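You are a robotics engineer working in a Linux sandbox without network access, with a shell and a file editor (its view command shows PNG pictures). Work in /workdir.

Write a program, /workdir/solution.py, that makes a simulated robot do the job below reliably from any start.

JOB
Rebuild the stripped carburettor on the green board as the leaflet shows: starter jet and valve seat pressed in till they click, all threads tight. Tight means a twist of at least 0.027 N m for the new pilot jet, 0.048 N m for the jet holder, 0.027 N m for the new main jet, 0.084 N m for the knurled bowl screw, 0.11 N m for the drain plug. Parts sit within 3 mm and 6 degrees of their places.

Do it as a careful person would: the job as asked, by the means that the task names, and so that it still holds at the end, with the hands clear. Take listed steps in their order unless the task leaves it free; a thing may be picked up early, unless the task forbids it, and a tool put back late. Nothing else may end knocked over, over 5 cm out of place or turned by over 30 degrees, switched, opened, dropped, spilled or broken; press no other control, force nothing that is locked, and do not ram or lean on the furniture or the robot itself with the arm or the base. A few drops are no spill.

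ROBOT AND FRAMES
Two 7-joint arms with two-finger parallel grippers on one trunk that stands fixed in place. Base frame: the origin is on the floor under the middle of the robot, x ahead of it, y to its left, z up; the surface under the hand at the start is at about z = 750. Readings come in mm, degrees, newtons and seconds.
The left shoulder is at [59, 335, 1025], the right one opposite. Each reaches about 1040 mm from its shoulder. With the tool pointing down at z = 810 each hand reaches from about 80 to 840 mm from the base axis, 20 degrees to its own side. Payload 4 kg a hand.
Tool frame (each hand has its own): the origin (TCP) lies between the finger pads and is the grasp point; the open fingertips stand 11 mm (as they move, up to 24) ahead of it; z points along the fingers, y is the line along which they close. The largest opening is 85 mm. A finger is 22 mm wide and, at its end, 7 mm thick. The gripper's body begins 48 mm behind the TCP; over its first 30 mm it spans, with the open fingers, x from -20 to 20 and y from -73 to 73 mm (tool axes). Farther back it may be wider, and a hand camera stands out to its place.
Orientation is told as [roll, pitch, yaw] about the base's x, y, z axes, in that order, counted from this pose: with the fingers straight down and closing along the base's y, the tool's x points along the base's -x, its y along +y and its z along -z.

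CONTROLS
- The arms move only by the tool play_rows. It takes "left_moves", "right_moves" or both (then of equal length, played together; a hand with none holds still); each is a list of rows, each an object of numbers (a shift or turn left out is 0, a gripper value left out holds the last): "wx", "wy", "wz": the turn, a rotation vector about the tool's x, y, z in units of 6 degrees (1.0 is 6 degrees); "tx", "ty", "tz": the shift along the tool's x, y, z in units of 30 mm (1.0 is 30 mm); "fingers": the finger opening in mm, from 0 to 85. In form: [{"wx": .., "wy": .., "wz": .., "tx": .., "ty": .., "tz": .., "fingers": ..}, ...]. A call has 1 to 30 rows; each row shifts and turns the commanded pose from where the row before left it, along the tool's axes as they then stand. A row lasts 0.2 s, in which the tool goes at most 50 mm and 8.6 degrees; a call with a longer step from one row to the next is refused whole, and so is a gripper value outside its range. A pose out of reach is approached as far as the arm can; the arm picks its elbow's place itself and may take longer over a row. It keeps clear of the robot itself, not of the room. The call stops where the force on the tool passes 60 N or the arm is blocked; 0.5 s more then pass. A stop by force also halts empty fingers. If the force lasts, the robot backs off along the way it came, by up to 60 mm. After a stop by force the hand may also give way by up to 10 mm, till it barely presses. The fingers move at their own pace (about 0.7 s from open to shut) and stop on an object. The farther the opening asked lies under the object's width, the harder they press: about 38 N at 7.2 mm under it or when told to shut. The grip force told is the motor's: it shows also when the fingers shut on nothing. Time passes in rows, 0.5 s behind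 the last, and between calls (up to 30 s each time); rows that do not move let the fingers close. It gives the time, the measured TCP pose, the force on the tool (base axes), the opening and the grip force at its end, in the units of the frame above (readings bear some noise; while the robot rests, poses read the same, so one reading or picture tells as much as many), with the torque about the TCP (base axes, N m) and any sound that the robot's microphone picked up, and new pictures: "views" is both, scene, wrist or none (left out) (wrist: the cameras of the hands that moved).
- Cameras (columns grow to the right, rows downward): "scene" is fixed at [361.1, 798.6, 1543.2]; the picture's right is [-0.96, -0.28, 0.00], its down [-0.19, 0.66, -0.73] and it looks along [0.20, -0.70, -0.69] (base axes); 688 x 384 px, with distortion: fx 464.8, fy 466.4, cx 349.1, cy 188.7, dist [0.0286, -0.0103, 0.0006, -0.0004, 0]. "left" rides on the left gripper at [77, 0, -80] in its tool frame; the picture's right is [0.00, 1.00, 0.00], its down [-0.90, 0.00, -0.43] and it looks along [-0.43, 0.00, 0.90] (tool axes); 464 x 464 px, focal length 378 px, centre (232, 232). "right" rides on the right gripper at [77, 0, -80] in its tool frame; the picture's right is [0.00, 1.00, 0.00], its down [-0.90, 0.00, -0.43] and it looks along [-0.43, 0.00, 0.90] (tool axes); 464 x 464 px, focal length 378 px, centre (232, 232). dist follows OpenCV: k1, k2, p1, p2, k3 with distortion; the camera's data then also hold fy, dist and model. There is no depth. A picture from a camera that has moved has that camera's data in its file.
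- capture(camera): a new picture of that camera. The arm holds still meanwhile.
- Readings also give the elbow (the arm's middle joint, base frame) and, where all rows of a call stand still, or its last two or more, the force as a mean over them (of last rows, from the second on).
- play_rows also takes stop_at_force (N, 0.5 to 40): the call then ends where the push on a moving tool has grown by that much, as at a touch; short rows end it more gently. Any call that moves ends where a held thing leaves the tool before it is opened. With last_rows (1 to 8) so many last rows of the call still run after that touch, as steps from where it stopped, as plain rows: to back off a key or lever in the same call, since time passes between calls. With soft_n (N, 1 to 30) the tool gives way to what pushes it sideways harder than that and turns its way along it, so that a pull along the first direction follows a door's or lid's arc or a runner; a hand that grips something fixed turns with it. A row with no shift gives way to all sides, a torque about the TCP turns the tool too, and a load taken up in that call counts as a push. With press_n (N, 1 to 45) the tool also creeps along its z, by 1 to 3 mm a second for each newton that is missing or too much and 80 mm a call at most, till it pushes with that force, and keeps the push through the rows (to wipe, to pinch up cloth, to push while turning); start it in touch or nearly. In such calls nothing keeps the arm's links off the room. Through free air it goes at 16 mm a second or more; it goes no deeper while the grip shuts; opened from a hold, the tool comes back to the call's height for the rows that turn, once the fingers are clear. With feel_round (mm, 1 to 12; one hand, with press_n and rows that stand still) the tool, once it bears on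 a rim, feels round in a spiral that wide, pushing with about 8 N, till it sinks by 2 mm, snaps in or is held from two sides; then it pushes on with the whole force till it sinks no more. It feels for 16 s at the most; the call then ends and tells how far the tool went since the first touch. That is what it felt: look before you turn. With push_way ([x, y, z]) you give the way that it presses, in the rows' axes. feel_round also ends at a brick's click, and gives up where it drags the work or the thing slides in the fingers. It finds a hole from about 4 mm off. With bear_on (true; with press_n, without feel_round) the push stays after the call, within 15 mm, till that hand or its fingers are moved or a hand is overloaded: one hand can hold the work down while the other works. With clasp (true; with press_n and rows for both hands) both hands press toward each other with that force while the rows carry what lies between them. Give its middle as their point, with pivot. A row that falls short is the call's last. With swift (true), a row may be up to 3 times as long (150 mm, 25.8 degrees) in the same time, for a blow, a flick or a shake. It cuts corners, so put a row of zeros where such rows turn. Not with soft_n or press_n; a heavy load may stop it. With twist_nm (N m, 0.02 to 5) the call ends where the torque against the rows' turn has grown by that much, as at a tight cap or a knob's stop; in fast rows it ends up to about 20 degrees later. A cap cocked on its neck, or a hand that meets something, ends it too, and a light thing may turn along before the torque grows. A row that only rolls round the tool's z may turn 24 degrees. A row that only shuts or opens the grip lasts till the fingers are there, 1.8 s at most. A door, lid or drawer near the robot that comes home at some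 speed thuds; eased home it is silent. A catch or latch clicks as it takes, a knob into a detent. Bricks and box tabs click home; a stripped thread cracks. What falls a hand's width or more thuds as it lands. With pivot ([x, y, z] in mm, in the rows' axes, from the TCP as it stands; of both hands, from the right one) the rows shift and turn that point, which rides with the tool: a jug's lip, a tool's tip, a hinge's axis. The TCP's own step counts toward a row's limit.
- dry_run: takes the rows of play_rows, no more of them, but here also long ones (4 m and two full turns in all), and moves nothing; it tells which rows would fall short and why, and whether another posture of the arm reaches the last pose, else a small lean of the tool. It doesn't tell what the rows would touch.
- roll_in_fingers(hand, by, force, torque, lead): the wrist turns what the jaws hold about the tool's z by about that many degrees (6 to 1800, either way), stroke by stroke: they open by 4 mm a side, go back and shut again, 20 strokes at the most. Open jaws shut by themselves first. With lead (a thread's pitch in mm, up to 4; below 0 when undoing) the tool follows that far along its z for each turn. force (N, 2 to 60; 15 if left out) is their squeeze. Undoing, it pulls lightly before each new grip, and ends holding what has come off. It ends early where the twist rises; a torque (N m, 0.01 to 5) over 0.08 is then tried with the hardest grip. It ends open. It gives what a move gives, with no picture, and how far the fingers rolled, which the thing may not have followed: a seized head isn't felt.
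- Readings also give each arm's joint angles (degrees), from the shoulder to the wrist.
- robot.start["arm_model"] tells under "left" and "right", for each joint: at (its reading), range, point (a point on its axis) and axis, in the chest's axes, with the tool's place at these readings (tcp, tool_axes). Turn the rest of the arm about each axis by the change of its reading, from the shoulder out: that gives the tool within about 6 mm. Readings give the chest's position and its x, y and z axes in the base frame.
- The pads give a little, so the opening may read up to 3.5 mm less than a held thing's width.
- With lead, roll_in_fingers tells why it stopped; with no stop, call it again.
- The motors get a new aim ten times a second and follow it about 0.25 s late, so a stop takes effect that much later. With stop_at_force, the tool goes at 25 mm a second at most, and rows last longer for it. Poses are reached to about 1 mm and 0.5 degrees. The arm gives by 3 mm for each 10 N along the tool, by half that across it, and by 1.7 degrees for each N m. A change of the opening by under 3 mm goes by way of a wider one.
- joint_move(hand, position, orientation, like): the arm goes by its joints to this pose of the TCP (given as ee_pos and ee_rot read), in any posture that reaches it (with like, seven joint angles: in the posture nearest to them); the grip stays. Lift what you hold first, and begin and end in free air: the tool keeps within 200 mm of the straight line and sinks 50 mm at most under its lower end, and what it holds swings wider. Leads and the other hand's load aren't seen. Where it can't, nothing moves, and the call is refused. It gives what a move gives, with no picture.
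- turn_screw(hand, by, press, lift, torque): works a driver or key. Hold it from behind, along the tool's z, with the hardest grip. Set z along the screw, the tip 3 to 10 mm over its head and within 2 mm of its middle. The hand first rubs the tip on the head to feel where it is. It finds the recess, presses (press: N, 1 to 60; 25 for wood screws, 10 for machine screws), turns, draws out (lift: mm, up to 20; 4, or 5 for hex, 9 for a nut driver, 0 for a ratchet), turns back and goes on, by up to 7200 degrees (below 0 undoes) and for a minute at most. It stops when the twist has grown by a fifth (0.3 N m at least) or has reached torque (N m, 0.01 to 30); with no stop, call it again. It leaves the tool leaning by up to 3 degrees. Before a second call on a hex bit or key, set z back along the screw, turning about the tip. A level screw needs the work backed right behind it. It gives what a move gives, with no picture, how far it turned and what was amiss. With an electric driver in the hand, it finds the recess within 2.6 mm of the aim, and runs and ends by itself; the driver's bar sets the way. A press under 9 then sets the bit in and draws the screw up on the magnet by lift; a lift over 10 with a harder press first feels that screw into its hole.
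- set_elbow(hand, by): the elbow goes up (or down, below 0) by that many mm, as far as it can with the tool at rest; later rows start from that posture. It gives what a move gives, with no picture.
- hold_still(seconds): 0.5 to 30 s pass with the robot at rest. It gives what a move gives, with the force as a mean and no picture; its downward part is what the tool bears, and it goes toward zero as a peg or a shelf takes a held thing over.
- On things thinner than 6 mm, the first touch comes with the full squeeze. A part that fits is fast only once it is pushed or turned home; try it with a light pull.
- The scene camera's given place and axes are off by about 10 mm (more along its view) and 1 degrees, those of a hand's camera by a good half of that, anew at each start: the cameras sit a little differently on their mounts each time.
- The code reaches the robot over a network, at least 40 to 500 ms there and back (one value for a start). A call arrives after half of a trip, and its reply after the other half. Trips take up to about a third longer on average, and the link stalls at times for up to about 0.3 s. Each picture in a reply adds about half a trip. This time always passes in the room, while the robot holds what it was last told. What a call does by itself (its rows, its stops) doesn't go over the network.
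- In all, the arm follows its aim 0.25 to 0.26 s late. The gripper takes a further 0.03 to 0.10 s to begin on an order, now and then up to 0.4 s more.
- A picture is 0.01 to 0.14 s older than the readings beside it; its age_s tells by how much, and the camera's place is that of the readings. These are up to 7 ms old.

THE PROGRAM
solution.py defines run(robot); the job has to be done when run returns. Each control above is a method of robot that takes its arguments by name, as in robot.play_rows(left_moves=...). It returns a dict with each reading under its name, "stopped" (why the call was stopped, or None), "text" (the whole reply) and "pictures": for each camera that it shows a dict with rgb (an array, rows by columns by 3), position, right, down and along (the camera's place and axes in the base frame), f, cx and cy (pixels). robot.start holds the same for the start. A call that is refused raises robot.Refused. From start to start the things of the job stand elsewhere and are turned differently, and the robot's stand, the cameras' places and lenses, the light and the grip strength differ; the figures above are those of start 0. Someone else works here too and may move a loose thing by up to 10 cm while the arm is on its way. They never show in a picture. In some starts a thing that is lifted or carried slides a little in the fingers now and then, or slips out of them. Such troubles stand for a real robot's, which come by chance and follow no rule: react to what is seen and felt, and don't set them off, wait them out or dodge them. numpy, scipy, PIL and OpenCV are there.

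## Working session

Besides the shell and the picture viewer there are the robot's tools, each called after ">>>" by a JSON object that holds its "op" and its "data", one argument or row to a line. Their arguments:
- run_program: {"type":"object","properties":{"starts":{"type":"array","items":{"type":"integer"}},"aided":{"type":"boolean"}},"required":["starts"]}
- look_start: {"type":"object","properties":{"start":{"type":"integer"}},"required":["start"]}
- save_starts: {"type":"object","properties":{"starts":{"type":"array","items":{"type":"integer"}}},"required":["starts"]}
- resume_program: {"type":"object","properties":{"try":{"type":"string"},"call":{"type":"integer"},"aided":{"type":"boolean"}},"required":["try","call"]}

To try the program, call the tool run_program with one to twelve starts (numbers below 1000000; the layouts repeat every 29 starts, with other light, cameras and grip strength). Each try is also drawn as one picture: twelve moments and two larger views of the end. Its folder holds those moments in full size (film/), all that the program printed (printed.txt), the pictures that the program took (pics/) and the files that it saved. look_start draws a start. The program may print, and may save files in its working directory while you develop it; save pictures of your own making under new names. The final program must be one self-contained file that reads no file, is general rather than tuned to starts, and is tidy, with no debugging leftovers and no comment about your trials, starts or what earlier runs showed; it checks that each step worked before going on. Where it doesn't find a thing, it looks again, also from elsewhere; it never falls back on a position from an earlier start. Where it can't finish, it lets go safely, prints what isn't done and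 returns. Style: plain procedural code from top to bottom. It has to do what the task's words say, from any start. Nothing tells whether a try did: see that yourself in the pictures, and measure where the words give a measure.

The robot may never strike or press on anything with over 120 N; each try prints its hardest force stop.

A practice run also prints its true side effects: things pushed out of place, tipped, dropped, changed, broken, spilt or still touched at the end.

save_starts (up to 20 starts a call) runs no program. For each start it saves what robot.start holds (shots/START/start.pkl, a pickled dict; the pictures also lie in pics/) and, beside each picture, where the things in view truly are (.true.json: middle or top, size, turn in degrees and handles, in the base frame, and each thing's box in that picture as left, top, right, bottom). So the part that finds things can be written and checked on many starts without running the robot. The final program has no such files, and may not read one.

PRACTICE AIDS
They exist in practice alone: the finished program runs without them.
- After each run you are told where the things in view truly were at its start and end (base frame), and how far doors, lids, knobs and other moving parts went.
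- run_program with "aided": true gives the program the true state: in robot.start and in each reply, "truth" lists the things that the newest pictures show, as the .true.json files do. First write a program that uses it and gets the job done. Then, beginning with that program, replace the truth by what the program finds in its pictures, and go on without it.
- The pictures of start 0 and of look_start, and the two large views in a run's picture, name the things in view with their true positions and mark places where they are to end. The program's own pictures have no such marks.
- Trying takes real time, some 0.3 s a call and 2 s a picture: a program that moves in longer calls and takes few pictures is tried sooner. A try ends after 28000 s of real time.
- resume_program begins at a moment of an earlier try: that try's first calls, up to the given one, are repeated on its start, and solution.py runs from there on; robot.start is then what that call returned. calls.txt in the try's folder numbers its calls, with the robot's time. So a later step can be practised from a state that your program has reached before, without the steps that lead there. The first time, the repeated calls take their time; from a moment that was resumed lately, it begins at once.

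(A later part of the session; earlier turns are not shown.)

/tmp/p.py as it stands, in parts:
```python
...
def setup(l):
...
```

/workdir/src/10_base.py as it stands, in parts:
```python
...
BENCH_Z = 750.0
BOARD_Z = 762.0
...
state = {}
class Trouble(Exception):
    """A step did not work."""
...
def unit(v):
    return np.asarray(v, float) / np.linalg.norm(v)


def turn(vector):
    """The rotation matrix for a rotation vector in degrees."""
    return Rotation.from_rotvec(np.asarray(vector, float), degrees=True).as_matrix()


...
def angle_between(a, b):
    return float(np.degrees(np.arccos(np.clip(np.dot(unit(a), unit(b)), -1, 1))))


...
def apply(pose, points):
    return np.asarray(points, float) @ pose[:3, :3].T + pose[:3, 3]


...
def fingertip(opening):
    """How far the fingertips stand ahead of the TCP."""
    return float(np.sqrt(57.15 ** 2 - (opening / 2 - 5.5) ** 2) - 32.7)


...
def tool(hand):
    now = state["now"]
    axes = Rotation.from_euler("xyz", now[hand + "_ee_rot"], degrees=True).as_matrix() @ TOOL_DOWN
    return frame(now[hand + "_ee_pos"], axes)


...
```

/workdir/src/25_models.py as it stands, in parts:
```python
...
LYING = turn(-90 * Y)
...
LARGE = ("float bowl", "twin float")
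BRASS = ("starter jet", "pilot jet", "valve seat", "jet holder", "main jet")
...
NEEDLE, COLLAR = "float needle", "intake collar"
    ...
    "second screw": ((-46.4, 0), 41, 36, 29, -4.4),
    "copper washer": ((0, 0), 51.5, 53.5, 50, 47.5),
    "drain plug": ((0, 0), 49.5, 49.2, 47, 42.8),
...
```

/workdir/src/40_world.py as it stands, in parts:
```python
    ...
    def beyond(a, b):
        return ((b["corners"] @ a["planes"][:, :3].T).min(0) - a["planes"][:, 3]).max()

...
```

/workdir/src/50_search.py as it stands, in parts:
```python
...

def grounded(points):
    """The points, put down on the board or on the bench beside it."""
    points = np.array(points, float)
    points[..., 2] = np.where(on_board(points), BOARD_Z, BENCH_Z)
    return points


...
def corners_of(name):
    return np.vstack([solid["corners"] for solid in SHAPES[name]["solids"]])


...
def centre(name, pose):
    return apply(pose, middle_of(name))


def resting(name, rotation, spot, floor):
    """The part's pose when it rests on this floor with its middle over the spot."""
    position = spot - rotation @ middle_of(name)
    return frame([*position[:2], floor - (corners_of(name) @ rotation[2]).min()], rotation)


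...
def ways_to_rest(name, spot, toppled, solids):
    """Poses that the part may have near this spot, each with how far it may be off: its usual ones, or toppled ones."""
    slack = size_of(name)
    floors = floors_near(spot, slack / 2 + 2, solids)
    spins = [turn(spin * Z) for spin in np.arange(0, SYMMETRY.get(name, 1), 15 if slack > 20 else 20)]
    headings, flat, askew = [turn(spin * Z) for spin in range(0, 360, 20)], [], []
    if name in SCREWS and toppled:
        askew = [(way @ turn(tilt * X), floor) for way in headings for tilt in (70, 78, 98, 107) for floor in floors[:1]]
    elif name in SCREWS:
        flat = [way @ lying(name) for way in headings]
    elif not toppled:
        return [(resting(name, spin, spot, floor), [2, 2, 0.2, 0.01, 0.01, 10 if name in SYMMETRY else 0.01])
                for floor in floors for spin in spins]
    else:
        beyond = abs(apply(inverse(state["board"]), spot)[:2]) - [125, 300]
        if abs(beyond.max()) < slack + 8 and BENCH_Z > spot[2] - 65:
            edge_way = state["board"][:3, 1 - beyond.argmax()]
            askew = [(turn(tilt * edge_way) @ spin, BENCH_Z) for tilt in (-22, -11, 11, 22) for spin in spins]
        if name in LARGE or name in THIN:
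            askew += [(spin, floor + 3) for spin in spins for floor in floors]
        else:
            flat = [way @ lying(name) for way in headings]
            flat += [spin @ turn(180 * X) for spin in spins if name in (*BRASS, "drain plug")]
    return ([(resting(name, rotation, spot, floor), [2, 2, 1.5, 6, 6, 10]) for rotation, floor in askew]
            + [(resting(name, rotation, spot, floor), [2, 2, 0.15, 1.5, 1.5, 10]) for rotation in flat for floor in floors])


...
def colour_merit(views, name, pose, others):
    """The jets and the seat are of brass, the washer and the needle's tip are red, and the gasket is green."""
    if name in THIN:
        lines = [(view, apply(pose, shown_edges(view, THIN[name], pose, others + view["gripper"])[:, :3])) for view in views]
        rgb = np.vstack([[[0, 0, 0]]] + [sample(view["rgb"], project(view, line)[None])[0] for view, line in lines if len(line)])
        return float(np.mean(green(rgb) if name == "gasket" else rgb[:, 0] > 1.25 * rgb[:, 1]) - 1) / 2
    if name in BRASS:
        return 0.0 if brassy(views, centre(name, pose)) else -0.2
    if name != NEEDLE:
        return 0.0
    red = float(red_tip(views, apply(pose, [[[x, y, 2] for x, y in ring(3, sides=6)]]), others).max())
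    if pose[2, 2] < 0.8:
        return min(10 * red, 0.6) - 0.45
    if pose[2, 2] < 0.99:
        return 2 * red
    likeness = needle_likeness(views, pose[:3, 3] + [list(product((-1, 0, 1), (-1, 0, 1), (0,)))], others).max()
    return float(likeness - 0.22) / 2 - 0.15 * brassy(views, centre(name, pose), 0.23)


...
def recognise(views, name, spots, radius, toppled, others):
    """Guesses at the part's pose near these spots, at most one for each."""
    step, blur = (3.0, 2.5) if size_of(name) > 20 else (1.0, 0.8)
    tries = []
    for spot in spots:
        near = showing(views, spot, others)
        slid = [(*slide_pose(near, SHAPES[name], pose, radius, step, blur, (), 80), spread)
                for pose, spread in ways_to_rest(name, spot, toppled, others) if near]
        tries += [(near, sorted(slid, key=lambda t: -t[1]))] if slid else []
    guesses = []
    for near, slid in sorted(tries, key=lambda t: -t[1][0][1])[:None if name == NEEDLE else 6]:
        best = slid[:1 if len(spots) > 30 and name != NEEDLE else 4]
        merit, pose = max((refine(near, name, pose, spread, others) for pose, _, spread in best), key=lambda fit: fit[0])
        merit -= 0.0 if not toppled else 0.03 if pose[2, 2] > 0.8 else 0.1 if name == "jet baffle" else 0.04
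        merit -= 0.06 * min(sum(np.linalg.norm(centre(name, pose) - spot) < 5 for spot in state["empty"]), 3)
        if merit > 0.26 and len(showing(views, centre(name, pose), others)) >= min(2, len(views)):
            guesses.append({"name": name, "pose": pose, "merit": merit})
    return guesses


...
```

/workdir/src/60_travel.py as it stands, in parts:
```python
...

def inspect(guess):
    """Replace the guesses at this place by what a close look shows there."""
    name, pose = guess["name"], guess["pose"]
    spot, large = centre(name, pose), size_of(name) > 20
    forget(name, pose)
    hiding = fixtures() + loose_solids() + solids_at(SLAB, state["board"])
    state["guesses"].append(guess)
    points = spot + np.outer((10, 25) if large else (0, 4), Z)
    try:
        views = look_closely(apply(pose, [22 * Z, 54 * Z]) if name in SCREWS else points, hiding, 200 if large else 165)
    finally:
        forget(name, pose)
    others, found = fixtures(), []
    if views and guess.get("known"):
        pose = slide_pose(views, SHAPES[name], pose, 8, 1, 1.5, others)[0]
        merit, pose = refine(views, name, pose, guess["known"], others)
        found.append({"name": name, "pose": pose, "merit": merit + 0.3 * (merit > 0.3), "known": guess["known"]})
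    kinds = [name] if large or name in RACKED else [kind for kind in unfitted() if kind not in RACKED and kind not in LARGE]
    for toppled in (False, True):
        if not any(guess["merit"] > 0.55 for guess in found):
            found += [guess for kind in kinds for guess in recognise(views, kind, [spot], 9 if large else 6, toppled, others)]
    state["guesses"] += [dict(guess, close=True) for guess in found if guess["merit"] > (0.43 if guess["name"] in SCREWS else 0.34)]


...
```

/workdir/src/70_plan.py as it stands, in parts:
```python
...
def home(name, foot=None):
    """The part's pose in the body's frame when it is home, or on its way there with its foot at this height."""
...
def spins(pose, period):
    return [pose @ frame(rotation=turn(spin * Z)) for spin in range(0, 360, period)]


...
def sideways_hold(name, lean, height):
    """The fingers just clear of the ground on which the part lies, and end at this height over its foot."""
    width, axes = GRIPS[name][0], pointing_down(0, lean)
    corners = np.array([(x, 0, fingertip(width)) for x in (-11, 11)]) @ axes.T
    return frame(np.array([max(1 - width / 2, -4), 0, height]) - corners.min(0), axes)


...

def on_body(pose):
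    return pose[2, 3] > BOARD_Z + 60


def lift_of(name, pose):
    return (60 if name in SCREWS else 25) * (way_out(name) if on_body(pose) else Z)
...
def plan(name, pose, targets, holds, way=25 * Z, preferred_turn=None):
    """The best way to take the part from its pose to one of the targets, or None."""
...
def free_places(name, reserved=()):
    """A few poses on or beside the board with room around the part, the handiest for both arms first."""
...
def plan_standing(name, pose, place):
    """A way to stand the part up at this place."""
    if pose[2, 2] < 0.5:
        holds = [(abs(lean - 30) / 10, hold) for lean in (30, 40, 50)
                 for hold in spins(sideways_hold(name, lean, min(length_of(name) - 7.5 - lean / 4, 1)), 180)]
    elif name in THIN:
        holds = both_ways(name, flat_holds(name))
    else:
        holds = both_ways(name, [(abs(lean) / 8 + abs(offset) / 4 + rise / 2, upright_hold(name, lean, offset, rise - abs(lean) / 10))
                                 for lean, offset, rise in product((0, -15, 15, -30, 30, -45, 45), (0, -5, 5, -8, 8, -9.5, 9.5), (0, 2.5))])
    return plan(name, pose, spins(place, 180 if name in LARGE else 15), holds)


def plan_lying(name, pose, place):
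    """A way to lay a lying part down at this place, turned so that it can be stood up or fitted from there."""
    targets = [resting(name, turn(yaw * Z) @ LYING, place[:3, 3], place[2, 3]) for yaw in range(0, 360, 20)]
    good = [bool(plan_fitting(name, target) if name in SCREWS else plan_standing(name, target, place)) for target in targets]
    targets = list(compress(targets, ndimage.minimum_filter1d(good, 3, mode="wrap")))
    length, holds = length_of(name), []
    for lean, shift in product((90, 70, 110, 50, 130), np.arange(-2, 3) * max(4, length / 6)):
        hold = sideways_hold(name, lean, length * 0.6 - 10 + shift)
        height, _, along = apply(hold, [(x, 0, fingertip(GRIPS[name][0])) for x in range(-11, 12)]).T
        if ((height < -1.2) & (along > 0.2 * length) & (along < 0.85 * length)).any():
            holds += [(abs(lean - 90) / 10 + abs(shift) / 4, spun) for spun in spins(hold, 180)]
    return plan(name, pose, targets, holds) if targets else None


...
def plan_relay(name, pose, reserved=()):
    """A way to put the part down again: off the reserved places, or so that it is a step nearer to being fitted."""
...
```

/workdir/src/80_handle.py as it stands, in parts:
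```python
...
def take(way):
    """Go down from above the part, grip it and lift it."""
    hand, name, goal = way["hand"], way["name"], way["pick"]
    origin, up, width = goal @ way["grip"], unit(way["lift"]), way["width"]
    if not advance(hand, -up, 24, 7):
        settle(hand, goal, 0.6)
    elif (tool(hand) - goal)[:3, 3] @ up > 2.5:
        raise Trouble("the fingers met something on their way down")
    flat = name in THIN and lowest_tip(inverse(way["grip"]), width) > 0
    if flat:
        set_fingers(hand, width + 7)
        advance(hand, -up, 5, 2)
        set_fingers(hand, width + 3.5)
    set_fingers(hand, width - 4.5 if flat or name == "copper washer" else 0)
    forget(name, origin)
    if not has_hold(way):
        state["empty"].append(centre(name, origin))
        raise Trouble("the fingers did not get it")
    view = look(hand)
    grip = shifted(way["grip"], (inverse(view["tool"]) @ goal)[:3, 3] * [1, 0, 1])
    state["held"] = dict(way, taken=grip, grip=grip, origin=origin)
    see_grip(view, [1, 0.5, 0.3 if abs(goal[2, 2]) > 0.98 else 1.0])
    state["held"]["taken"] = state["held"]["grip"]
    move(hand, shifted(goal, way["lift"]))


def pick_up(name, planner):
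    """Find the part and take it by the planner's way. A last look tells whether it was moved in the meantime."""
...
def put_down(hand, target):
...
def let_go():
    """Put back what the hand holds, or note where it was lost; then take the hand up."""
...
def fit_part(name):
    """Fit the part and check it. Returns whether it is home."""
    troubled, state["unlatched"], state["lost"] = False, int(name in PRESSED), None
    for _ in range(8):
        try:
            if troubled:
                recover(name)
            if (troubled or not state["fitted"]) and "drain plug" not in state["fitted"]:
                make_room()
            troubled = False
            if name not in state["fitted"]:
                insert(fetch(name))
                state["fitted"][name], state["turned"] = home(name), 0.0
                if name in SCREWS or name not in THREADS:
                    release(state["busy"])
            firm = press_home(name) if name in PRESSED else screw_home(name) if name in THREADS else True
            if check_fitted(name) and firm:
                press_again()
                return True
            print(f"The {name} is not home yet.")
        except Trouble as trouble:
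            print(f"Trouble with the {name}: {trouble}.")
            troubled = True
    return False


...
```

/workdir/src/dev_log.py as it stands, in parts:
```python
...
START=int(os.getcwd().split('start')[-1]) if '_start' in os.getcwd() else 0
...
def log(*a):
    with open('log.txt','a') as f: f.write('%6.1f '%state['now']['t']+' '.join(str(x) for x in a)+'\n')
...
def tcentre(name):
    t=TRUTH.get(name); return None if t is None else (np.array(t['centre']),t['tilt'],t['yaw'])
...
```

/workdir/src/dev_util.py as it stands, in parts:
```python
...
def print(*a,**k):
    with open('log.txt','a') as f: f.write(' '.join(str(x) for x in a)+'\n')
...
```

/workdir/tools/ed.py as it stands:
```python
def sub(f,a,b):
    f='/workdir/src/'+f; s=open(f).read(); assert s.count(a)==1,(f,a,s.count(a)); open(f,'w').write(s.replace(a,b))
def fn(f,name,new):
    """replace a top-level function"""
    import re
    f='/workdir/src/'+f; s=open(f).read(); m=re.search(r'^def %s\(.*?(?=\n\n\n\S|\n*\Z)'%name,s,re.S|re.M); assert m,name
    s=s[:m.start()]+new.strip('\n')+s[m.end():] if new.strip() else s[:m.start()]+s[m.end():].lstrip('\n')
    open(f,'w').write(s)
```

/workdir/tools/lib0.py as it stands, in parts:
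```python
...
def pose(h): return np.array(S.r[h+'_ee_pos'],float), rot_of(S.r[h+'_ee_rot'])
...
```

```bash
cd /workdir && export OMP_NUM_THREADS=1 OPENBLAS_NUM_THREADS=1 && python3 - <<'EOF'
exec(open('/workdir/tools/ed.py').read())
sub('50_search.py','''    if name != NEEDLE:
        return 0.0
''','''    if name != NEEDLE or (on_body(pose) and pose[2, 2] > 0.8):
        return 0.0
''')
fn('70_plan.py','on_body','')
sub('50_search.py','''def grounded(points):''','''def on_body(pose):
    return pose[2, 3] > BOARD_Z + 60


def grounded(points):''')
sub('50_search.py','''abs(beyond.max()) < slack + 8 and''','''abs(beyond.max()) < 1.2 * slack and''')
sub('50_search.py','''        merit -= 0.06 * min(sum(''','''        merit -= 0.05 * max(BENCH_Z - 1 - apply(pose, corners_of(name))[:, 2].min(), 0) * (name not in LARGE)
        merit -= 0.06 * min(sum(''')
sub('80_handle.py','''        state["empty"].append(centre(name, origin))
''','''        state["lost"] = centre(name, origin)
        state["empty"].append(state["lost"])
''')
sub('60_travel.py','''            inspect(guess)
    raise Trouble("it was not found")''','''            inspect(guess)
    state["lost"] = (state["body"] @ home(name))[:3, 3]
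    raise Trouble("it was not found")''')
sub('80_handle.py','''    for _ in range(8):
        try:''','''    for _ in range(12):
        try:''')
sub('70_plan.py','''        holds = [(abs(lean - 30) / 10, hold) for lean in (30, 40, 50)
''','''        holds = [(lean / 10 - 2, hold) for lean in ((21, 25) if name == NEEDLE else (30, 40, 50))
''')
sub('25_models.py','''"copper washer": ((0, 0), 51.5, 53.5, 50, 47.5)''','''"copper washer": ((0, 0), 51.5, 53.5, 50, 48.2)''')
EOF
cat src/dev_drop.py; W=200 ./lg 457 | sed -n '/seen.*pilot/,/seen.*valve/p'; W=200 ./lg 457 | sed -n '/seen.*gasket/,/seen.*bowl/p'
```

```text
# ---- forced drops (development only)
EXP={
 'w':(['copper washer'],[]),
 's':(['gasket','float bowl','first screw','second screw'],['first screw','second screw']),
 'g':(['gasket'],[]),
 'p':(['pilot jet','valve seat','jet holder'],[]),
 'd':(['float bowl','copper washer','drain plug'],['drain plug']),
}
WHICH={406:'w',409:'w',410:'w',407:'g'}
ONLY,DROPS=EXP[WHICH.get(START,'s')]; DROPS=list(DROPS)
RNG=np.random.default_rng(START); LIMIT=620
_fit_part=fit_part
def fit_part(name):
    if name not in ONLY: return True
    if WHICH.get(START,'s') in 'wg': washer(name); return True
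    if WHICH.get(START)=='p' and likeliest(state['guesses'])[name]['pose'][2,2]>.9: return True
    t=state['now']['t']; r=t<LIMIT-100 and _fit_part(name); log('RESULT',name,r,'%.0fs'%(state['now']['t']-t))
    if not r: let_go()
    return True
PLUCKS=[3 if WHICH.get(START)=='p' else 0]
_plan_relay=plan_relay
def plan_relay(name,pose,reserved=()):
    if PLUCKS[0] and abs(pose[2,2])<.5:
        PLUCKS[0]-=1; bp=best_poses; want=(45,90,60)[PLUCKS[0]]; lean=(0,20,40)[(PLUCKS[0]+START)%3]
        def only(poses,gaps,*a):
            if len(poses)==1 and (abs(abs(90-angle_between(poses[0][:3,1],pose[:3,2]))-want)>9 or abs(angle_between(poses[0][:3,2],-Z)-lean)>5): return {}
            return bp(poses,gaps,*a)
        globals()['best_poses']=only
        try: r=plan_plucking(name,pose,free_places(name)[PLUCKS[0]])
        finally: globals()['best_poses']=bp
        log('PLUCK',want,lean,r and (r['width'],r['gap']))
        if r: return r
    return _plan_relay(name,pose,reserved)
_insert=insert
def insert(way):
    hand,name=way['hand'],way['name']
    if name in DROPS:
        DROPS.remove(name)
        move(hand,raised(hand,tool(hand))); goal=raised(hand,way['target']@inverse(way['grip'])); w=way_through(hand,[goal],10)
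        move(hand,w[int(len(w)*RNG.uniform(.15,.65))]); log('DROP',name,tool(hand)[:3,3])
        try: set_fingers(hand,open_width(name))
        except Trouble: pass
        try: set_fingers(hand,0)
        except Trouble: pass
        raise Trouble('forced drop')
    return _insert(way)
_find=find
def find(name):
    if state['now']['t']>LIMIT: raise Trouble('dev time limit')
    return _find(name)
_recover=recover
def recover(name):
    if state['now']['t']>LIMIT: raise Trouble('dev time limit')
    return _recover(name)
def washer(n):
    W=GRIPS[n][0]; place=[p for p in free_places(n) if p[1,3]<0 and p[2,3]>756][0]
    way=pick_up(n,lambda pose: plan(n,pose,spins(shifted(place,3*Z),15 if W<20 else 180),both_ways(n,[(0,upright_hold(n,0,0))]))); h=way['hand']
    put_down(h,way['target']); pose=shifted(way['target'],(762-way['target'][2,3])*Z); state['guesses']=[g for g in state['guesses'] if g['name']!=n]
    def st(tag): return '%s z %.1f w %.1f g %.1f Fz %.1f;'%(tag,apply(tool(h),[(x,0,fingertip(opening(h))) for x in(-11,11)])[:,2].min(),opening(h),state['now'][h+'_grip_force'],F(h)[2])
    tests=[(0,0,1),(0,0,2),(0,0,3),(15,2.5,2),(15,2.5,4.5),(30,1,2),(30,1,4.5),(45,0,2),(45,0,4.5),(57,-.5,2),(57,-.5,4.5),(-15,2.5,2),(-30,1,4.5)]
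    if n=='gasket': tests=[(0,0,2),(0,0,4.5),(0,0,50),(15,5,2),(15,5,4.5),(30,5,4.5),(45,0,4.5),(45,0,50)]
    tests=tests[START%5:]+tests+tests
    for lean,u,sq in tests:
        try:
            if state['now']['t']>LIMIT-60: break
            axes=pointing_down(0,lean); low=-11*np.sign(lean); way_u=unit(axes[:,0]*[1,1,0])*np.sign(low)
            hold=frame(u*way_u*(lean!=0)+2*Z-axes@[low,0,fingertip(W)] if lean else (2+fingertip(W))*Z,axes)
            b=best_poses([p@hold for p in spins(pose,15 if W<20 else 180)],(W+7,),obstacles(n),25*Z)
            if h not in b: log('no pose',lean); continue
            goal=b[h][1]; travel(h,shifted(goal,25*Z),W+7); settle(h,shifted(goal,25*Z)); v=look(h); t=tcentre(n)
            if t[0][2]>765: log('gone',t); break
            m,p2=refine([v],n,frame([*t[0][:2],762],pose[:3,:3]),[1,1,.1,.1,.1,3 if W>20 else .1],[])
            goal=p2@inverse(pose)@goal; pose=p2
            move(h,goal); settle(h,goal); advance(h,-Z,6,2); a=st('touch'); set_fingers(h,W+3.5); set_fingers(h,W-sq); a+=st(' shut')
            rise(h,20); a+=st(' lifted'); look(h); t=tcentre(n); log('TEST',(lean,u,sq),'%.2f'%m,a,t[:2],'GOT' if t[0][2]>770 else 'MISSED')
            if t[0][2]>770:
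                move(h,shifted(goal,-1*Z)); set_fingers(h,W+7); rise(h,25)
        except Trouble as e: log('trouble',(lean,u,sq),e)
 477.3 seen #39 pilot jet merit 0.69 miss [0.2 -0.1 -0.3] tilt 0.4 yaw -1 None
 482.9 inspect #41 valve seat -> valve seat 0.69 [548.6 354.1 768.9]; main jet 0.42 [546.9 355.2 768.]; jet holder 0.34 [550.1 353.3 771.5] | true None
 490.2 TAKE valve seat left hover 0.72 cost 6.0 lean 0 u 28 grip [-6. 0. 33.9] 
 497.1 PRINT Trouble with the valve seat: the fingers did not get it.
 506.2 body #44 d [0.1 0. -0.1] -0.1 m 0.69 0.69
 544.8 survey (300,) 16
 544.8 search #60 (0,) valve seat 0.45 [535.6 283.3 767.4] T91
 558.5 inspect #62 valve seat -> valve seat 0.56 [535.5 283. 767.3] T91; main jet 0.40 [536.7 280.3 767.9]; jet holder 0.37 [535.7 285.6 766.9] T91 | true None
 573.5 TAKE valve seat left hover 0.66 cost 8.0 lean 19 u 71 grip [-8.1 0. 21.2] -> relay [533.8 -213.1 756.5]
 579.6 grip #64 d [-0.5 -0.1 0.6] tilt 0.0 m 0.59 w 10.8 g 26 None
 591.7 advance False foot [534.8 -214.2 754.8] F [0.8 1.2 2.9]
 591.7 release foot [295. -106.6 -110.7] [0.8 1.2 2.9]
 606.9 inspect #66 valve seat -> | true None
 624.5 survey (240, ([536. , -221.1, 754.8])) 6
 624.5 search #72 (0,) valve seat 0.51 [535. -220.9 755.4] T91
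 624.5 search #72 (10,) valve seat 0.51 [535. -220.9 755.4] T91
 635.2 inspect #74 valve seat -> valve seat 0.54 [535.5 -221.2 755.3] T91; main jet 0.40 [536.2 -222. 754.] T90; jet holder 0.35 [534.6 -218.7 754.9] T90 | true None
 645.3 TAKE valve seat right hover 0.59 cost 8.3 lean 61 u 299 grip [-2.5 -0. 31.1] -> relay [535.1 -220. 752.]
 652.2 grip #76 d [-0.6 -0. 0.2] tilt 0.0 m 0.73 w 10.6 g 25 None
 667.0 advance True foot [535.1 -217.7 751.] F [-0.4 -0.7 0.9]
 667.0 release foot [298.5 -106.9 -114.4] [-0.4 -0.7 0.9]
 673.7 inspect #78 valve seat -> valve seat 0.78 [534.7 -217.7 756.9]; main jet 0.43 [533. -216.6 756.1] | true None
 678.4 TAKE valve seat right hover 0.73 cost 6.7 lean 0 u 166 grip [6. 0. 33.9] 
 685.3 grip #80 d [0. -0. 0.] tilt 0.0 m 0.68 w 10.6 g 26 None
 691.1 grip #81 d [0.4 0. -0.1] tilt 0.0 m 0.67 0.69 0.40 0.29 w 10.6 g 25 None
 691.1 body #81 d [0.1 -0.1 -0.1] 0.0 m 0.58 0.58
 695.9 advance False foot [-15. 0.8 6.7] F [-2.2 -1.9 3.1]
 695.9 release foot [-15. 0.8 6.7] [-2.2 -1.9 3.1]
 697.5 HEARD pop
 706.7 HEARD snap
 706.7 advance touched [0.1 0.9 0.5]
 709.8 pressed valve seat 8 True (([-10.7, -2. , 19.3]), ([-1.9, -0.9, 7.1]))
 714.4 body #83 d [-0.2 0.1 -0.1] 0.0 m 0.64 0.64
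 714.4 seen #83 valve seat merit 0.70 miss [0. 0.1 0.2] tilt 0.0 yaw 1 None
1172.2 seen #128 gasket merit 0.58 miss [0.2 0.6 0.4] tilt 1.1 yaw 0 None
1177.8 inspect #130 float bowl -> float bowl 0.65 [583.1 -53.9 786.] | true None
1191.8 TAKE float bowl left hover 0.62 cost 2.9 lean 0 u 37 grip [0. 0. 39.3] 
1199.2 grip #132 d [0.8 0.2 0.] tilt 0.2 m 0.59 w 57.9 g 26 None
1202.3 STOP stopped in row 4 (left hand): the held thing left the tool; the commanded pose is now the measured one
1202.3 PRINT Trouble with the float bowl: stopped in row 4 (left hand): the held thing left the tool; the commanded pose is now the measured one.
1210.4 body #134 d [-0.2 0. -0.2] 0.1 m 0.59 0.59
1215.3 inspect #136 float bowl -> float bowl 0.65 [586.7 -55.3 785.2] | true None
1219.4 TAKE float bowl left hover 0.61 cost 2.6 lean 0 u 37 grip [0. 0. 39.3] 
1226.5 grip #138 d [-0.4 0.2 -0.7] tilt 0.3 m 0.58 w 58.1 g 26 None
1229.8 STOP stopped in row 2 (left hand): the held thing left the tool; the commanded pose is now the measured one
1229.8 PRINT Trouble with the float bowl: stopped in row 2 (left hand): the held thing left the tool; the commanded pose is now the measured one.
1239.3 body #140 d [0.2 -0.3 -0.] -0.1 m 0.56 0.56
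1245.5 inspect #142 float bowl -> | true None
1268.2 survey (240, ([586. , -53.6, 960.9])) 6
1268.2 search #148 (0,) float bowl 0.62 [575.6 -16.2 786.]
1268.2 search #148 (10,) float bowl 0.62 [575.6 -16.2 786.]
1278.1 inspect #150 float bowl -> float bowl 0.63 [575.4 -16. 785.6] | true None
1288.5 TAKE float bowl right hover 0.72 cost 7.7 lean 30 u 312 grip [-10.5 0. 37.5] -> relay [580. -40. 763.]
1296.2 grip #152 d [-0.4 0.1 -0.2] tilt 0.1 m 0.74 w 57.7 g 25 None
1310.2 advance True foot [578.6 -40.8 762.2] F [-0.3 -1.2 0.7]
1310.2 release foot [134. -28.8 -103.2] [-0.3 -1.2 0.7]
1317.0 inspect #154 float bowl -> float bowl 0.66 [578.6 -40.2 785.4] | true None
1330.0 TAKE float bowl left hover 0.57 cost 8.7 lean 20 u 43 grip [7.6 0. 40.2] 
1337.5 grip #156 d [0.4 -0.1 -0.7] tilt 0.3 m 0.43 w 58.0 g 26 None
1343.7 grip #157 d [0.2 0. -0.1] tilt 0.1 m 0.46 0.38 0.20 0.18 w 58.0 g 26 None
1343.7 body #157 d [0.2 -0.1 -0.] -0.1 m 0.56 0.56
1350.6 advance False foot [1.1 -0.9 9.7] F [0.3 -0.5 -1.7]
1356.0 advance False foot [-0. -0.2 3.1] F [0.7 -1.9 3.2]
1356.0 release foot [-0. -0.2 3.1] [0.7 -1.9 3.2]
1363.5 body #159 d [-0.1 0.3 0.] 0.0 m 0.58 0.56
1363.5 seen #159 float bowl merit 0.65 miss [-0.6 -0.3 -0.2] tilt 0.2 yaw 0 None
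```

```bash
cd /workdir && export OMP_NUM_THREADS=1 OPENBLAS_NUM_THREADS=1 && cat > src/dev_needle.py <<'EOF'

# ---- needle stand-up and washer tests (development only)
WASH=(461,); LIMIT=640
_fit_part=fit_part
def fit_part(name):
    if START in WASH:
        return _fit_part(name) if name in ('gasket','float bowl','copper washer') else True
    if name!=NEEDLE: return True
    rng=np.random.default_rng(START)
    def planner(pose):
        if pose[2,2]<.97: return plan_relay(name,pose)
        for place in free_places(name):
            holds=[(l/10,h) for l in (21,25) for h in spins(sideways_hold(name,l,1),180)]
            r=plan(name,pose,[resting(name,turn(y*Z)@LYING,place[:3,3],place[2,3]) for y in range(0,360,20) if rng.random()<.5],holds)
            if r: return r
        return plan_relay(name,pose)
    while state['now']['t']<LIMIT-40:
        try:
            way=pick_up(name,planner); log('RESULT got',way['target'][2,2].round(1)); put_down(way['hand'],way['target'])
        except Trouble as e:
            log('RESULT trouble',e); let_go()
    return True
_set_fingers=set_fingers
def set_fingers(hand,gap):
    t=tcentre(NEEDLE)
    if gap==0 and t and START not in WASH:
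        c=apply(tool(hand),[(x,0,fingertip(5)) for x in(-11,11)]); c=c[c[:,2].argmin()]; f=unit(tool(hand)[:3,2]*[1,1,0]+1e-9)
        log('  corner->true centre fwd %.1f side %.1f up %.1f'%((t[0]-c)@f,(t[0]-c)@np.cross(Z,f),(t[0]-c)[2]),'corner z %.1f'%c[2],t)
    _set_fingers(hand,gap)
_find=find
def find(name):
    if state['now']['t']>LIMIT: raise Trouble('dev time limit')
    return _find(name)
_recover=recover
def recover(name):
    if state['now']['t']>LIMIT: raise Trouble('dev time limit')
    return _recover(name)
EOF
./mk dev_log dev_needle; cat > /tmp/n24.py <<'EOF'
exec(open('/tmp/q.py').read().split("for l in eval")[0])
for l in eval(sys.argv[1]):
    T=setup(l); n=NEEDLE
    for m in BRASS: state['guesses']=[x for x in state['guesses'] if x['name']!=m]; state['fitted'][m]=home(m)
    P=free_places(n)
    for place in P[:3]:
        out=''
        for yaw in range(0,360,20):
            r=plan_standing(n,resting(n,turn(yaw*Z)@LYING,place[:3,3],place[2,3]-1),place)
            out+=' --' if r is None else ' %.0f'%angle_between(r['pick'][:3,2],-Z)
        print(l,place[:3,3].round(),out,flush=True)
EOF
(timeout 280 python3 /tmp/n24.py "[14,0,5,20]" > /tmp/o0.txt 2>&1 & timeout 280 python3 /tmp/n24.py "[6,1,9,22]" > /tmp/o1.txt 2>&1; wait); cat /tmp/o0.txt /tmp/o1.txt
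```

```text
14 [435. -40. 763.]  69 -- -- -- -- -- -- -- -- -- -- -- 65 65 -- 69 69 69
14 [435.   5. 763.]  -- 69 -- -- -- -- -- -- -- -- -- 65 65 65 -- 69 65 69
14 [435.  50. 763.]  69 69 65 69 -- -- -- -- -- -- -- 65 65 65 -- 65 65 69
0 [485. 140. 763.]  69 69 65 -- -- -- -- -- -- -- -- -- 65 69 69 -- 65 69
0 [575.  95. 763.]  -- -- -- -- -- -- -- -- -- -- -- -- 65 65 65 -- -- 65
0 [485. 185. 763.]  69 -- 65 69 -- -- -- -- -- -- -- -- 65 69 69 -- -- 69
5 [485. -55. 763.]  -- 69 -- -- -- -- -- -- -- -- -- -- -- -- -- 69 69 69
5 [485. -10. 763.]  -- 69 65 -- -- -- -- -- -- -- -- -- -- 69 -- 69 69 69
5 [485.  35. 763.]  -- 69 65 -- -- -- -- -- -- -- -- -- -- 69 69 65 65 69
20 [535. 109. 763.]  -- 69 -- -- -- -- -- -- -- -- -- -- 65 65 69 -- 69 69
20 [535. 154. 763.]  69 -- 65 65 -- -- -- -- -- -- -- -- 65 69 69 -- -- 69
20 [ 535. -191.  763.]  69 69 -- -- -- -- -- -- -- -- -- -- -- -- -- -- 65 --
6 [ 535. -110.  763.]  -- 69 69 -- -- -- -- -- -- -- -- -- -- -- -- -- 65 69
6 [ 535. -155.  763.]  69 69 -- -- -- -- -- -- -- -- -- -- -- -- -- -- 65 --
6 [ 580. -140.  763.]  -- 69 -- -- -- -- -- -- -- -- -- -- -- -- -- -- -- --
1 [ 485. -145.  763.]  69 69 65 -- -- -- -- -- -- -- -- -- -- 65 69 69 65 69
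1 [ 485. -100.  763.]  69 69 69 -- -- -- -- -- -- -- -- -- -- 65 65 69 65 69
1 [485. -55. 763.]  -- 69 69 -- 69 65 65 -- -- -- -- -- -- -- -- 69 65 69
9 [535.  20. 763.]  -- 69 65 69 -- 65 -- -- -- -- -- -- 65 65 69 69 69 69
9 [535. -25. 763.]  -- 69 65 69 -- -- -- -- -- -- -- -- 65 65 -- 69 65 69
9 [535. 110. 763.]  -- 69 65 69 65 65 -- -- -- -- -- -- 65 65 69 -- 65 69
22 [535. -70. 763.]  -- 69 65 -- -- -- -- -- -- -- -- -- -- -- -- 69 65 69
22 [580. -55. 763.]  -- 69 -- -- -- -- -- -- -- -- -- -- -- -- -- -- -- 69
22 [535. -25. 763.]  -- 69 65 -- -- -- -- -- -- -- -- -- -- -- -- -- -- 69
```

```bash
cd /workdir && python3 - <<'EOF'
exec(open('/workdir/tools/ed.py').read())
sub('70_plan.py','''ndimage.minimum_filter1d(good, 3, mode="wrap")))
''','''ndimage.minimum_filter1d(good, 3, mode="wrap"))) or list(compress(targets, good))
''')
EOF
./mk dev_log dev_needle
```

```text
(no output)
```

>>> {"op": "run_program", "data": {
  "starts": [478,449,441,461],
  "aided": true
}}

```text
start 478: the program ran to its end; ended at 636 s after 394 calls; force stops 0; side effects: none; picture: runs/036_start478/film.png
truly, at the start (base frame, mm): stripped carburettor body middle [591.0, -58.0, 830.0], turned 2.0 degrees; float needle middle [411.0, -9.0, 758.0], turned -169.0 degrees; twin float middle [542.0, 264.0, 769.0], turned -173.0 degrees; jet baffle middle [566.0, 113.0, 768.0], turned 126.0 degrees; bowl gasket middle [605.0, -180.0, 772.0], turned -90.0 degrees; washed float bowl middle [432.0, -131.0, 786.0], turned 41.0 degrees; copper washer middle [555.0, -262.0, 772.0], turned -90.0 degrees; intake collar middle [471.0, -285.0, 787.0], turned 180.0 degrees; new pilot jet middle [458.0, -8.0, 769.0], turned 141.0 degrees; starter jet middle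 [420.0, 265.0, 760.0], turned -117.0 degrees; float valve seat middle [557.0, 75.0, 769.0], turned 113.0 degrees; jet holder middle [510.0, 132.0, 771.0], turned -135.0 degrees; new main jet middle [563.0, 50.0, 768.0], turned 35.0 degrees; drain plug middle [526.0, -202.0, 771.0], turned 138.0 degrees; knurled bowl screw middle [625.0, -262.0, 793.0], turned -90.0 degrees; knurled bowl screw middle [625.0, -307.0, 793.0], turned -90.0 degrees
truly, at the end (base frame, mm): stripped carburettor body middle [591.0, -58.0, 830.0], turned 2.0 degrees; twin float middle [542.0, 264.0, 769.0], turned -173.0 degrees; jet baffle middle [566.0, 113.0, 768.0], turned 126.0 degrees; washed float bowl middle [432.0, -131.0, 786.0], turned 41.0 degrees; intake collar middle [471.0, -285.0, 787.0], turned 180.0 degrees; starter jet middle [420.0, 265.0, 760.0], turned -117.0 degrees; float valve seat middle [557.0, 75.0, 769.0], turned 113.0 degrees; jet holder middle [510.0, 132.0, 771.0], turned -135.0 degrees; drain plug middle [526.0, -202.0, 771.0], turned 138.0 degrees
truly, parts that move: fuel tap lever turns from 0 (shut) to 90 (open) degrees: 0 at the start, 0 to 0 on the way, 0 at the end
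636 The carburettor is rebuilt.

start 449: the program ran to its end; ended at 635 s after 314 calls; force stops 0; side effects: none; picture: runs/036_start449/film.png
truly, at the start (base frame, mm): stripped carburettor body middle [591.0, -58.0, 830.0], turned 2.0 degrees; float needle middle [411.0, -9.0, 758.0], turned -169.0 degrees; twin float middle [542.0, 264.0, 769.0], turned -173.0 degrees; jet baffle middle [566.0, 113.0, 768.0], turned 126.0 degrees; bowl gasket middle [605.0, -180.0, 772.0], turned -90.0 degrees; washed float bowl middle [432.0, -131.0, 786.0], turned 41.0 degrees; copper washer middle [555.0, -262.0, 772.0], turned -90.0 degrees; intake collar middle [471.0, -285.0, 787.0], turned 180.0 degrees; new pilot jet middle [458.0, -8.0, 769.0], turned 141.0 degrees; starter jet middle [420.0, 265.0, 760.0], turned -117.0 degrees; float valve seat middle [557.0, 75.0, 769.0], turned 113.0 degrees; jet holder middle [510.0, 132.0, 771.0], turned -135.0 degrees; new main jet middle [563.0, 50.0, 768.0], turned 35.0 degrees; drain plug middle [526.0, -202.0, 771.0], turned 138.0 degrees; knurled bowl screw middle [625.0, -262.0, 793.0], turned -90.0 degrees; knurled bowl screw middle [625.0, -307.0, 793.0], turned -90.0 degrees
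truly, at the end (base frame, mm): stripped carburettor body middle [591.0, -58.0, 830.0], turned 2.0 degrees; float needle middle [412.0, -8.0, 758.0], turned 168.0 degrees; twin float middle [542.0, 264.0, 769.0], turned -173.0 degrees; jet baffle middle [566.0, 113.0, 768.0], turned 126.0 degrees; bowl gasket middle [605.0, -180.0, 772.0], turned -90.0 degrees; washed float bowl middle [432.0, -131.0, 786.0], turned 41.0 degrees; copper washer middle [555.0, -262.0, 772.0], turned -90.0 degrees; intake collar middle [471.0, -285.0, 787.0], turned 180.0 degrees; new pilot jet middle [458.0, -8.0, 769.0], turned 141.0 degrees; starter jet middle [420.0, 265.0, 760.0], turned -117.0 degrees; float valve seat middle [557.0, 75.0, 769.0], turned 113.0 degrees; jet holder middle [510.0, 132.0, 771.0], turned -135.0 degrees; new main jet middle [563.0, 50.0, 768.0], turned 35.0 degrees; drain plug middle [526.0, -202.0, 771.0], turned 138.0 degrees; knurled bowl screw middle [625.0, -262.0, 793.0], turned -90.0 degrees; knurled bowl screw middle [625.0, -307.0, 793.0], turned -90.0 degrees
635 The carburettor is rebuilt.

start 441: the program ran to its end; ended at 666 s after 348 calls; force stops 0; side effects: none; picture: runs/036_start441/film.png
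truly, at the start (base frame, mm): stripped carburettor body middle [581.0, 19.0, 830.0], turned -121.0 degrees; float needle middle [565.0, 317.0, 758.0], turned 7.0 degrees; twin float middle [708.0, 197.0, 774.0], turned -70.0 degrees; jet baffle middle [691.0, 137.0, 768.0], turned -16.0 degrees; bowl gasket middle [705.0, -130.0, 772.0], turned -90.0 degrees; washed float bowl middle [558.0, -317.0, 781.0], turned 57.0 degrees; copper washer middle [655.0, -212.0, 772.0], turned -90.0 degrees; intake collar middle [571.0, -235.0, 787.0], turned 180.0 degrees; new pilot jet middle [683.0, -41.0, 769.0], turned -165.0 degrees; starter jet middle [538.0, 265.0, 772.0], turned 159.0 degrees; float valve seat middle [557.0, 216.0, 769.0], turned 142.0 degrees; jet holder middle [717.0, 290.0, 771.0], turned 176.0 degrees; new main jet middle [486.0, -201.0, 756.0], turned -145.0 degrees; drain plug middle [645.0, -351.0, 759.0], turned -120.0 degrees; knurled bowl screw middle [725.0, -212.0, 793.0], turned -90.0 degrees; knurled bowl screw middle [725.0, -257.0, 793.0], turned -90.0 degrees
truly, at the end (base frame, mm): stripped carburettor body middle [581.0, 19.0, 830.0], turned -121.0 degrees; twin float middle [708.0, 197.0, 774.0], turned -70.0 degrees; jet baffle middle [691.0, 137.0, 768.0], turned -16.0 degrees; bowl gasket middle [705.0, -130.0, 772.0], turned -90.0 degrees; starter jet middle [538.0, 265.0, 772.0], turned 159.0 degrees; jet holder middle [717.0, 290.0, 771.0], turned 176.0 degrees; knurled bowl screw middle [725.0, -212.0, 793.0], turned -90.0 degrees; knurled bowl screw middle [725.0, -257.0, 793.0], turned -90.0 degrees
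truly, parts that move: fuel tap lever turns from 0 (shut) to 90 (open) degrees: 0 at the start, 0 to 0 on the way, 0 at the end
666 The carburettor is rebuilt.

start 461: the program ran to its end; ended at 234 s after 155 calls; force stops 0; side effects: none; picture: runs/036_start461/film.png
truly, at the start (base frame, mm): stripped carburettor body middle [675.0, 76.0, 830.0], turned 26.0 degrees; float needle middle [656.0, 400.0, 758.0], turned 109.0 degrees; twin float middle [604.0, 375.0, 770.0], turned 167.0 degrees; jet baffle middle [665.0, 231.0, 768.0], turned -137.0 degrees; bowl gasket middle [705.0, -80.0, 772.0], turned -90.0 degrees; washed float bowl middle [608.0, -81.0, 786.0], turned -90.0 degrees; copper washer middle [655.0, -162.0, 772.0], turned -90.0 degrees; intake collar middle [571.0, -185.0, 787.0], turned 180.0 degrees; new pilot jet middle [521.0, 48.0, 769.0], turned -90.0 degrees; starter jet middle [632.0, 182.0, 772.0], turned -179.0 degrees; float valve seat middle [556.0, 253.0, 769.0], turned 81.0 degrees; jet holder middle [532.0, -10.0, 771.0], turned -116.0 degrees; new main jet middle [606.0, 281.0, 768.0], turned 107.0 degrees; drain plug middle [590.0, -282.0, 759.0], turned 180.0 degrees; knurled bowl screw middle [725.0, -162.0, 793.0], turned -90.0 degrees; knurled bowl screw middle [725.0, -207.0, 793.0], turned -90.0 degrees
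truly, at the end (base frame, mm): stripped carburettor body middle [603.0, 61.0, 830.0], turned -63.0 degrees; twin float middle [604.0, 375.0, 770.0], turned 167.0 degrees; jet baffle middle [665.0, 231.0, 768.0], turned -137.0 degrees; bowl gasket middle [601.0, 65.0, 867.0], turned -62.0 degrees; washed float bowl middle [602.0, 65.0, 892.0], turned -63.0 degrees; copper washer middle [602.0, 65.0, 915.0], turned -137.0 degrees; intake collar middle [571.0, -185.0, 787.0], turned 180.0 degrees; new pilot jet middle [521.0, 48.0, 769.0], turned -90.0 degrees; starter jet middle [632.0, 182.0, 772.0], turned -179.0 degrees; float valve seat middle [556.0, 253.0, 769.0], turned 81.0 degrees; jet holder middle [532.0, -10.0, 771.0], turned -116.0 degrees; drain plug middle [590.0, -282.0, 759.0], turned 180.0 degrees
truly, parts that move: fuel tap lever turns from 0 (shut) to 90 (open) degrees: 0 at the start, 0 to 0 on the way, 0 at the end
234 The carburettor is rebuilt.
```

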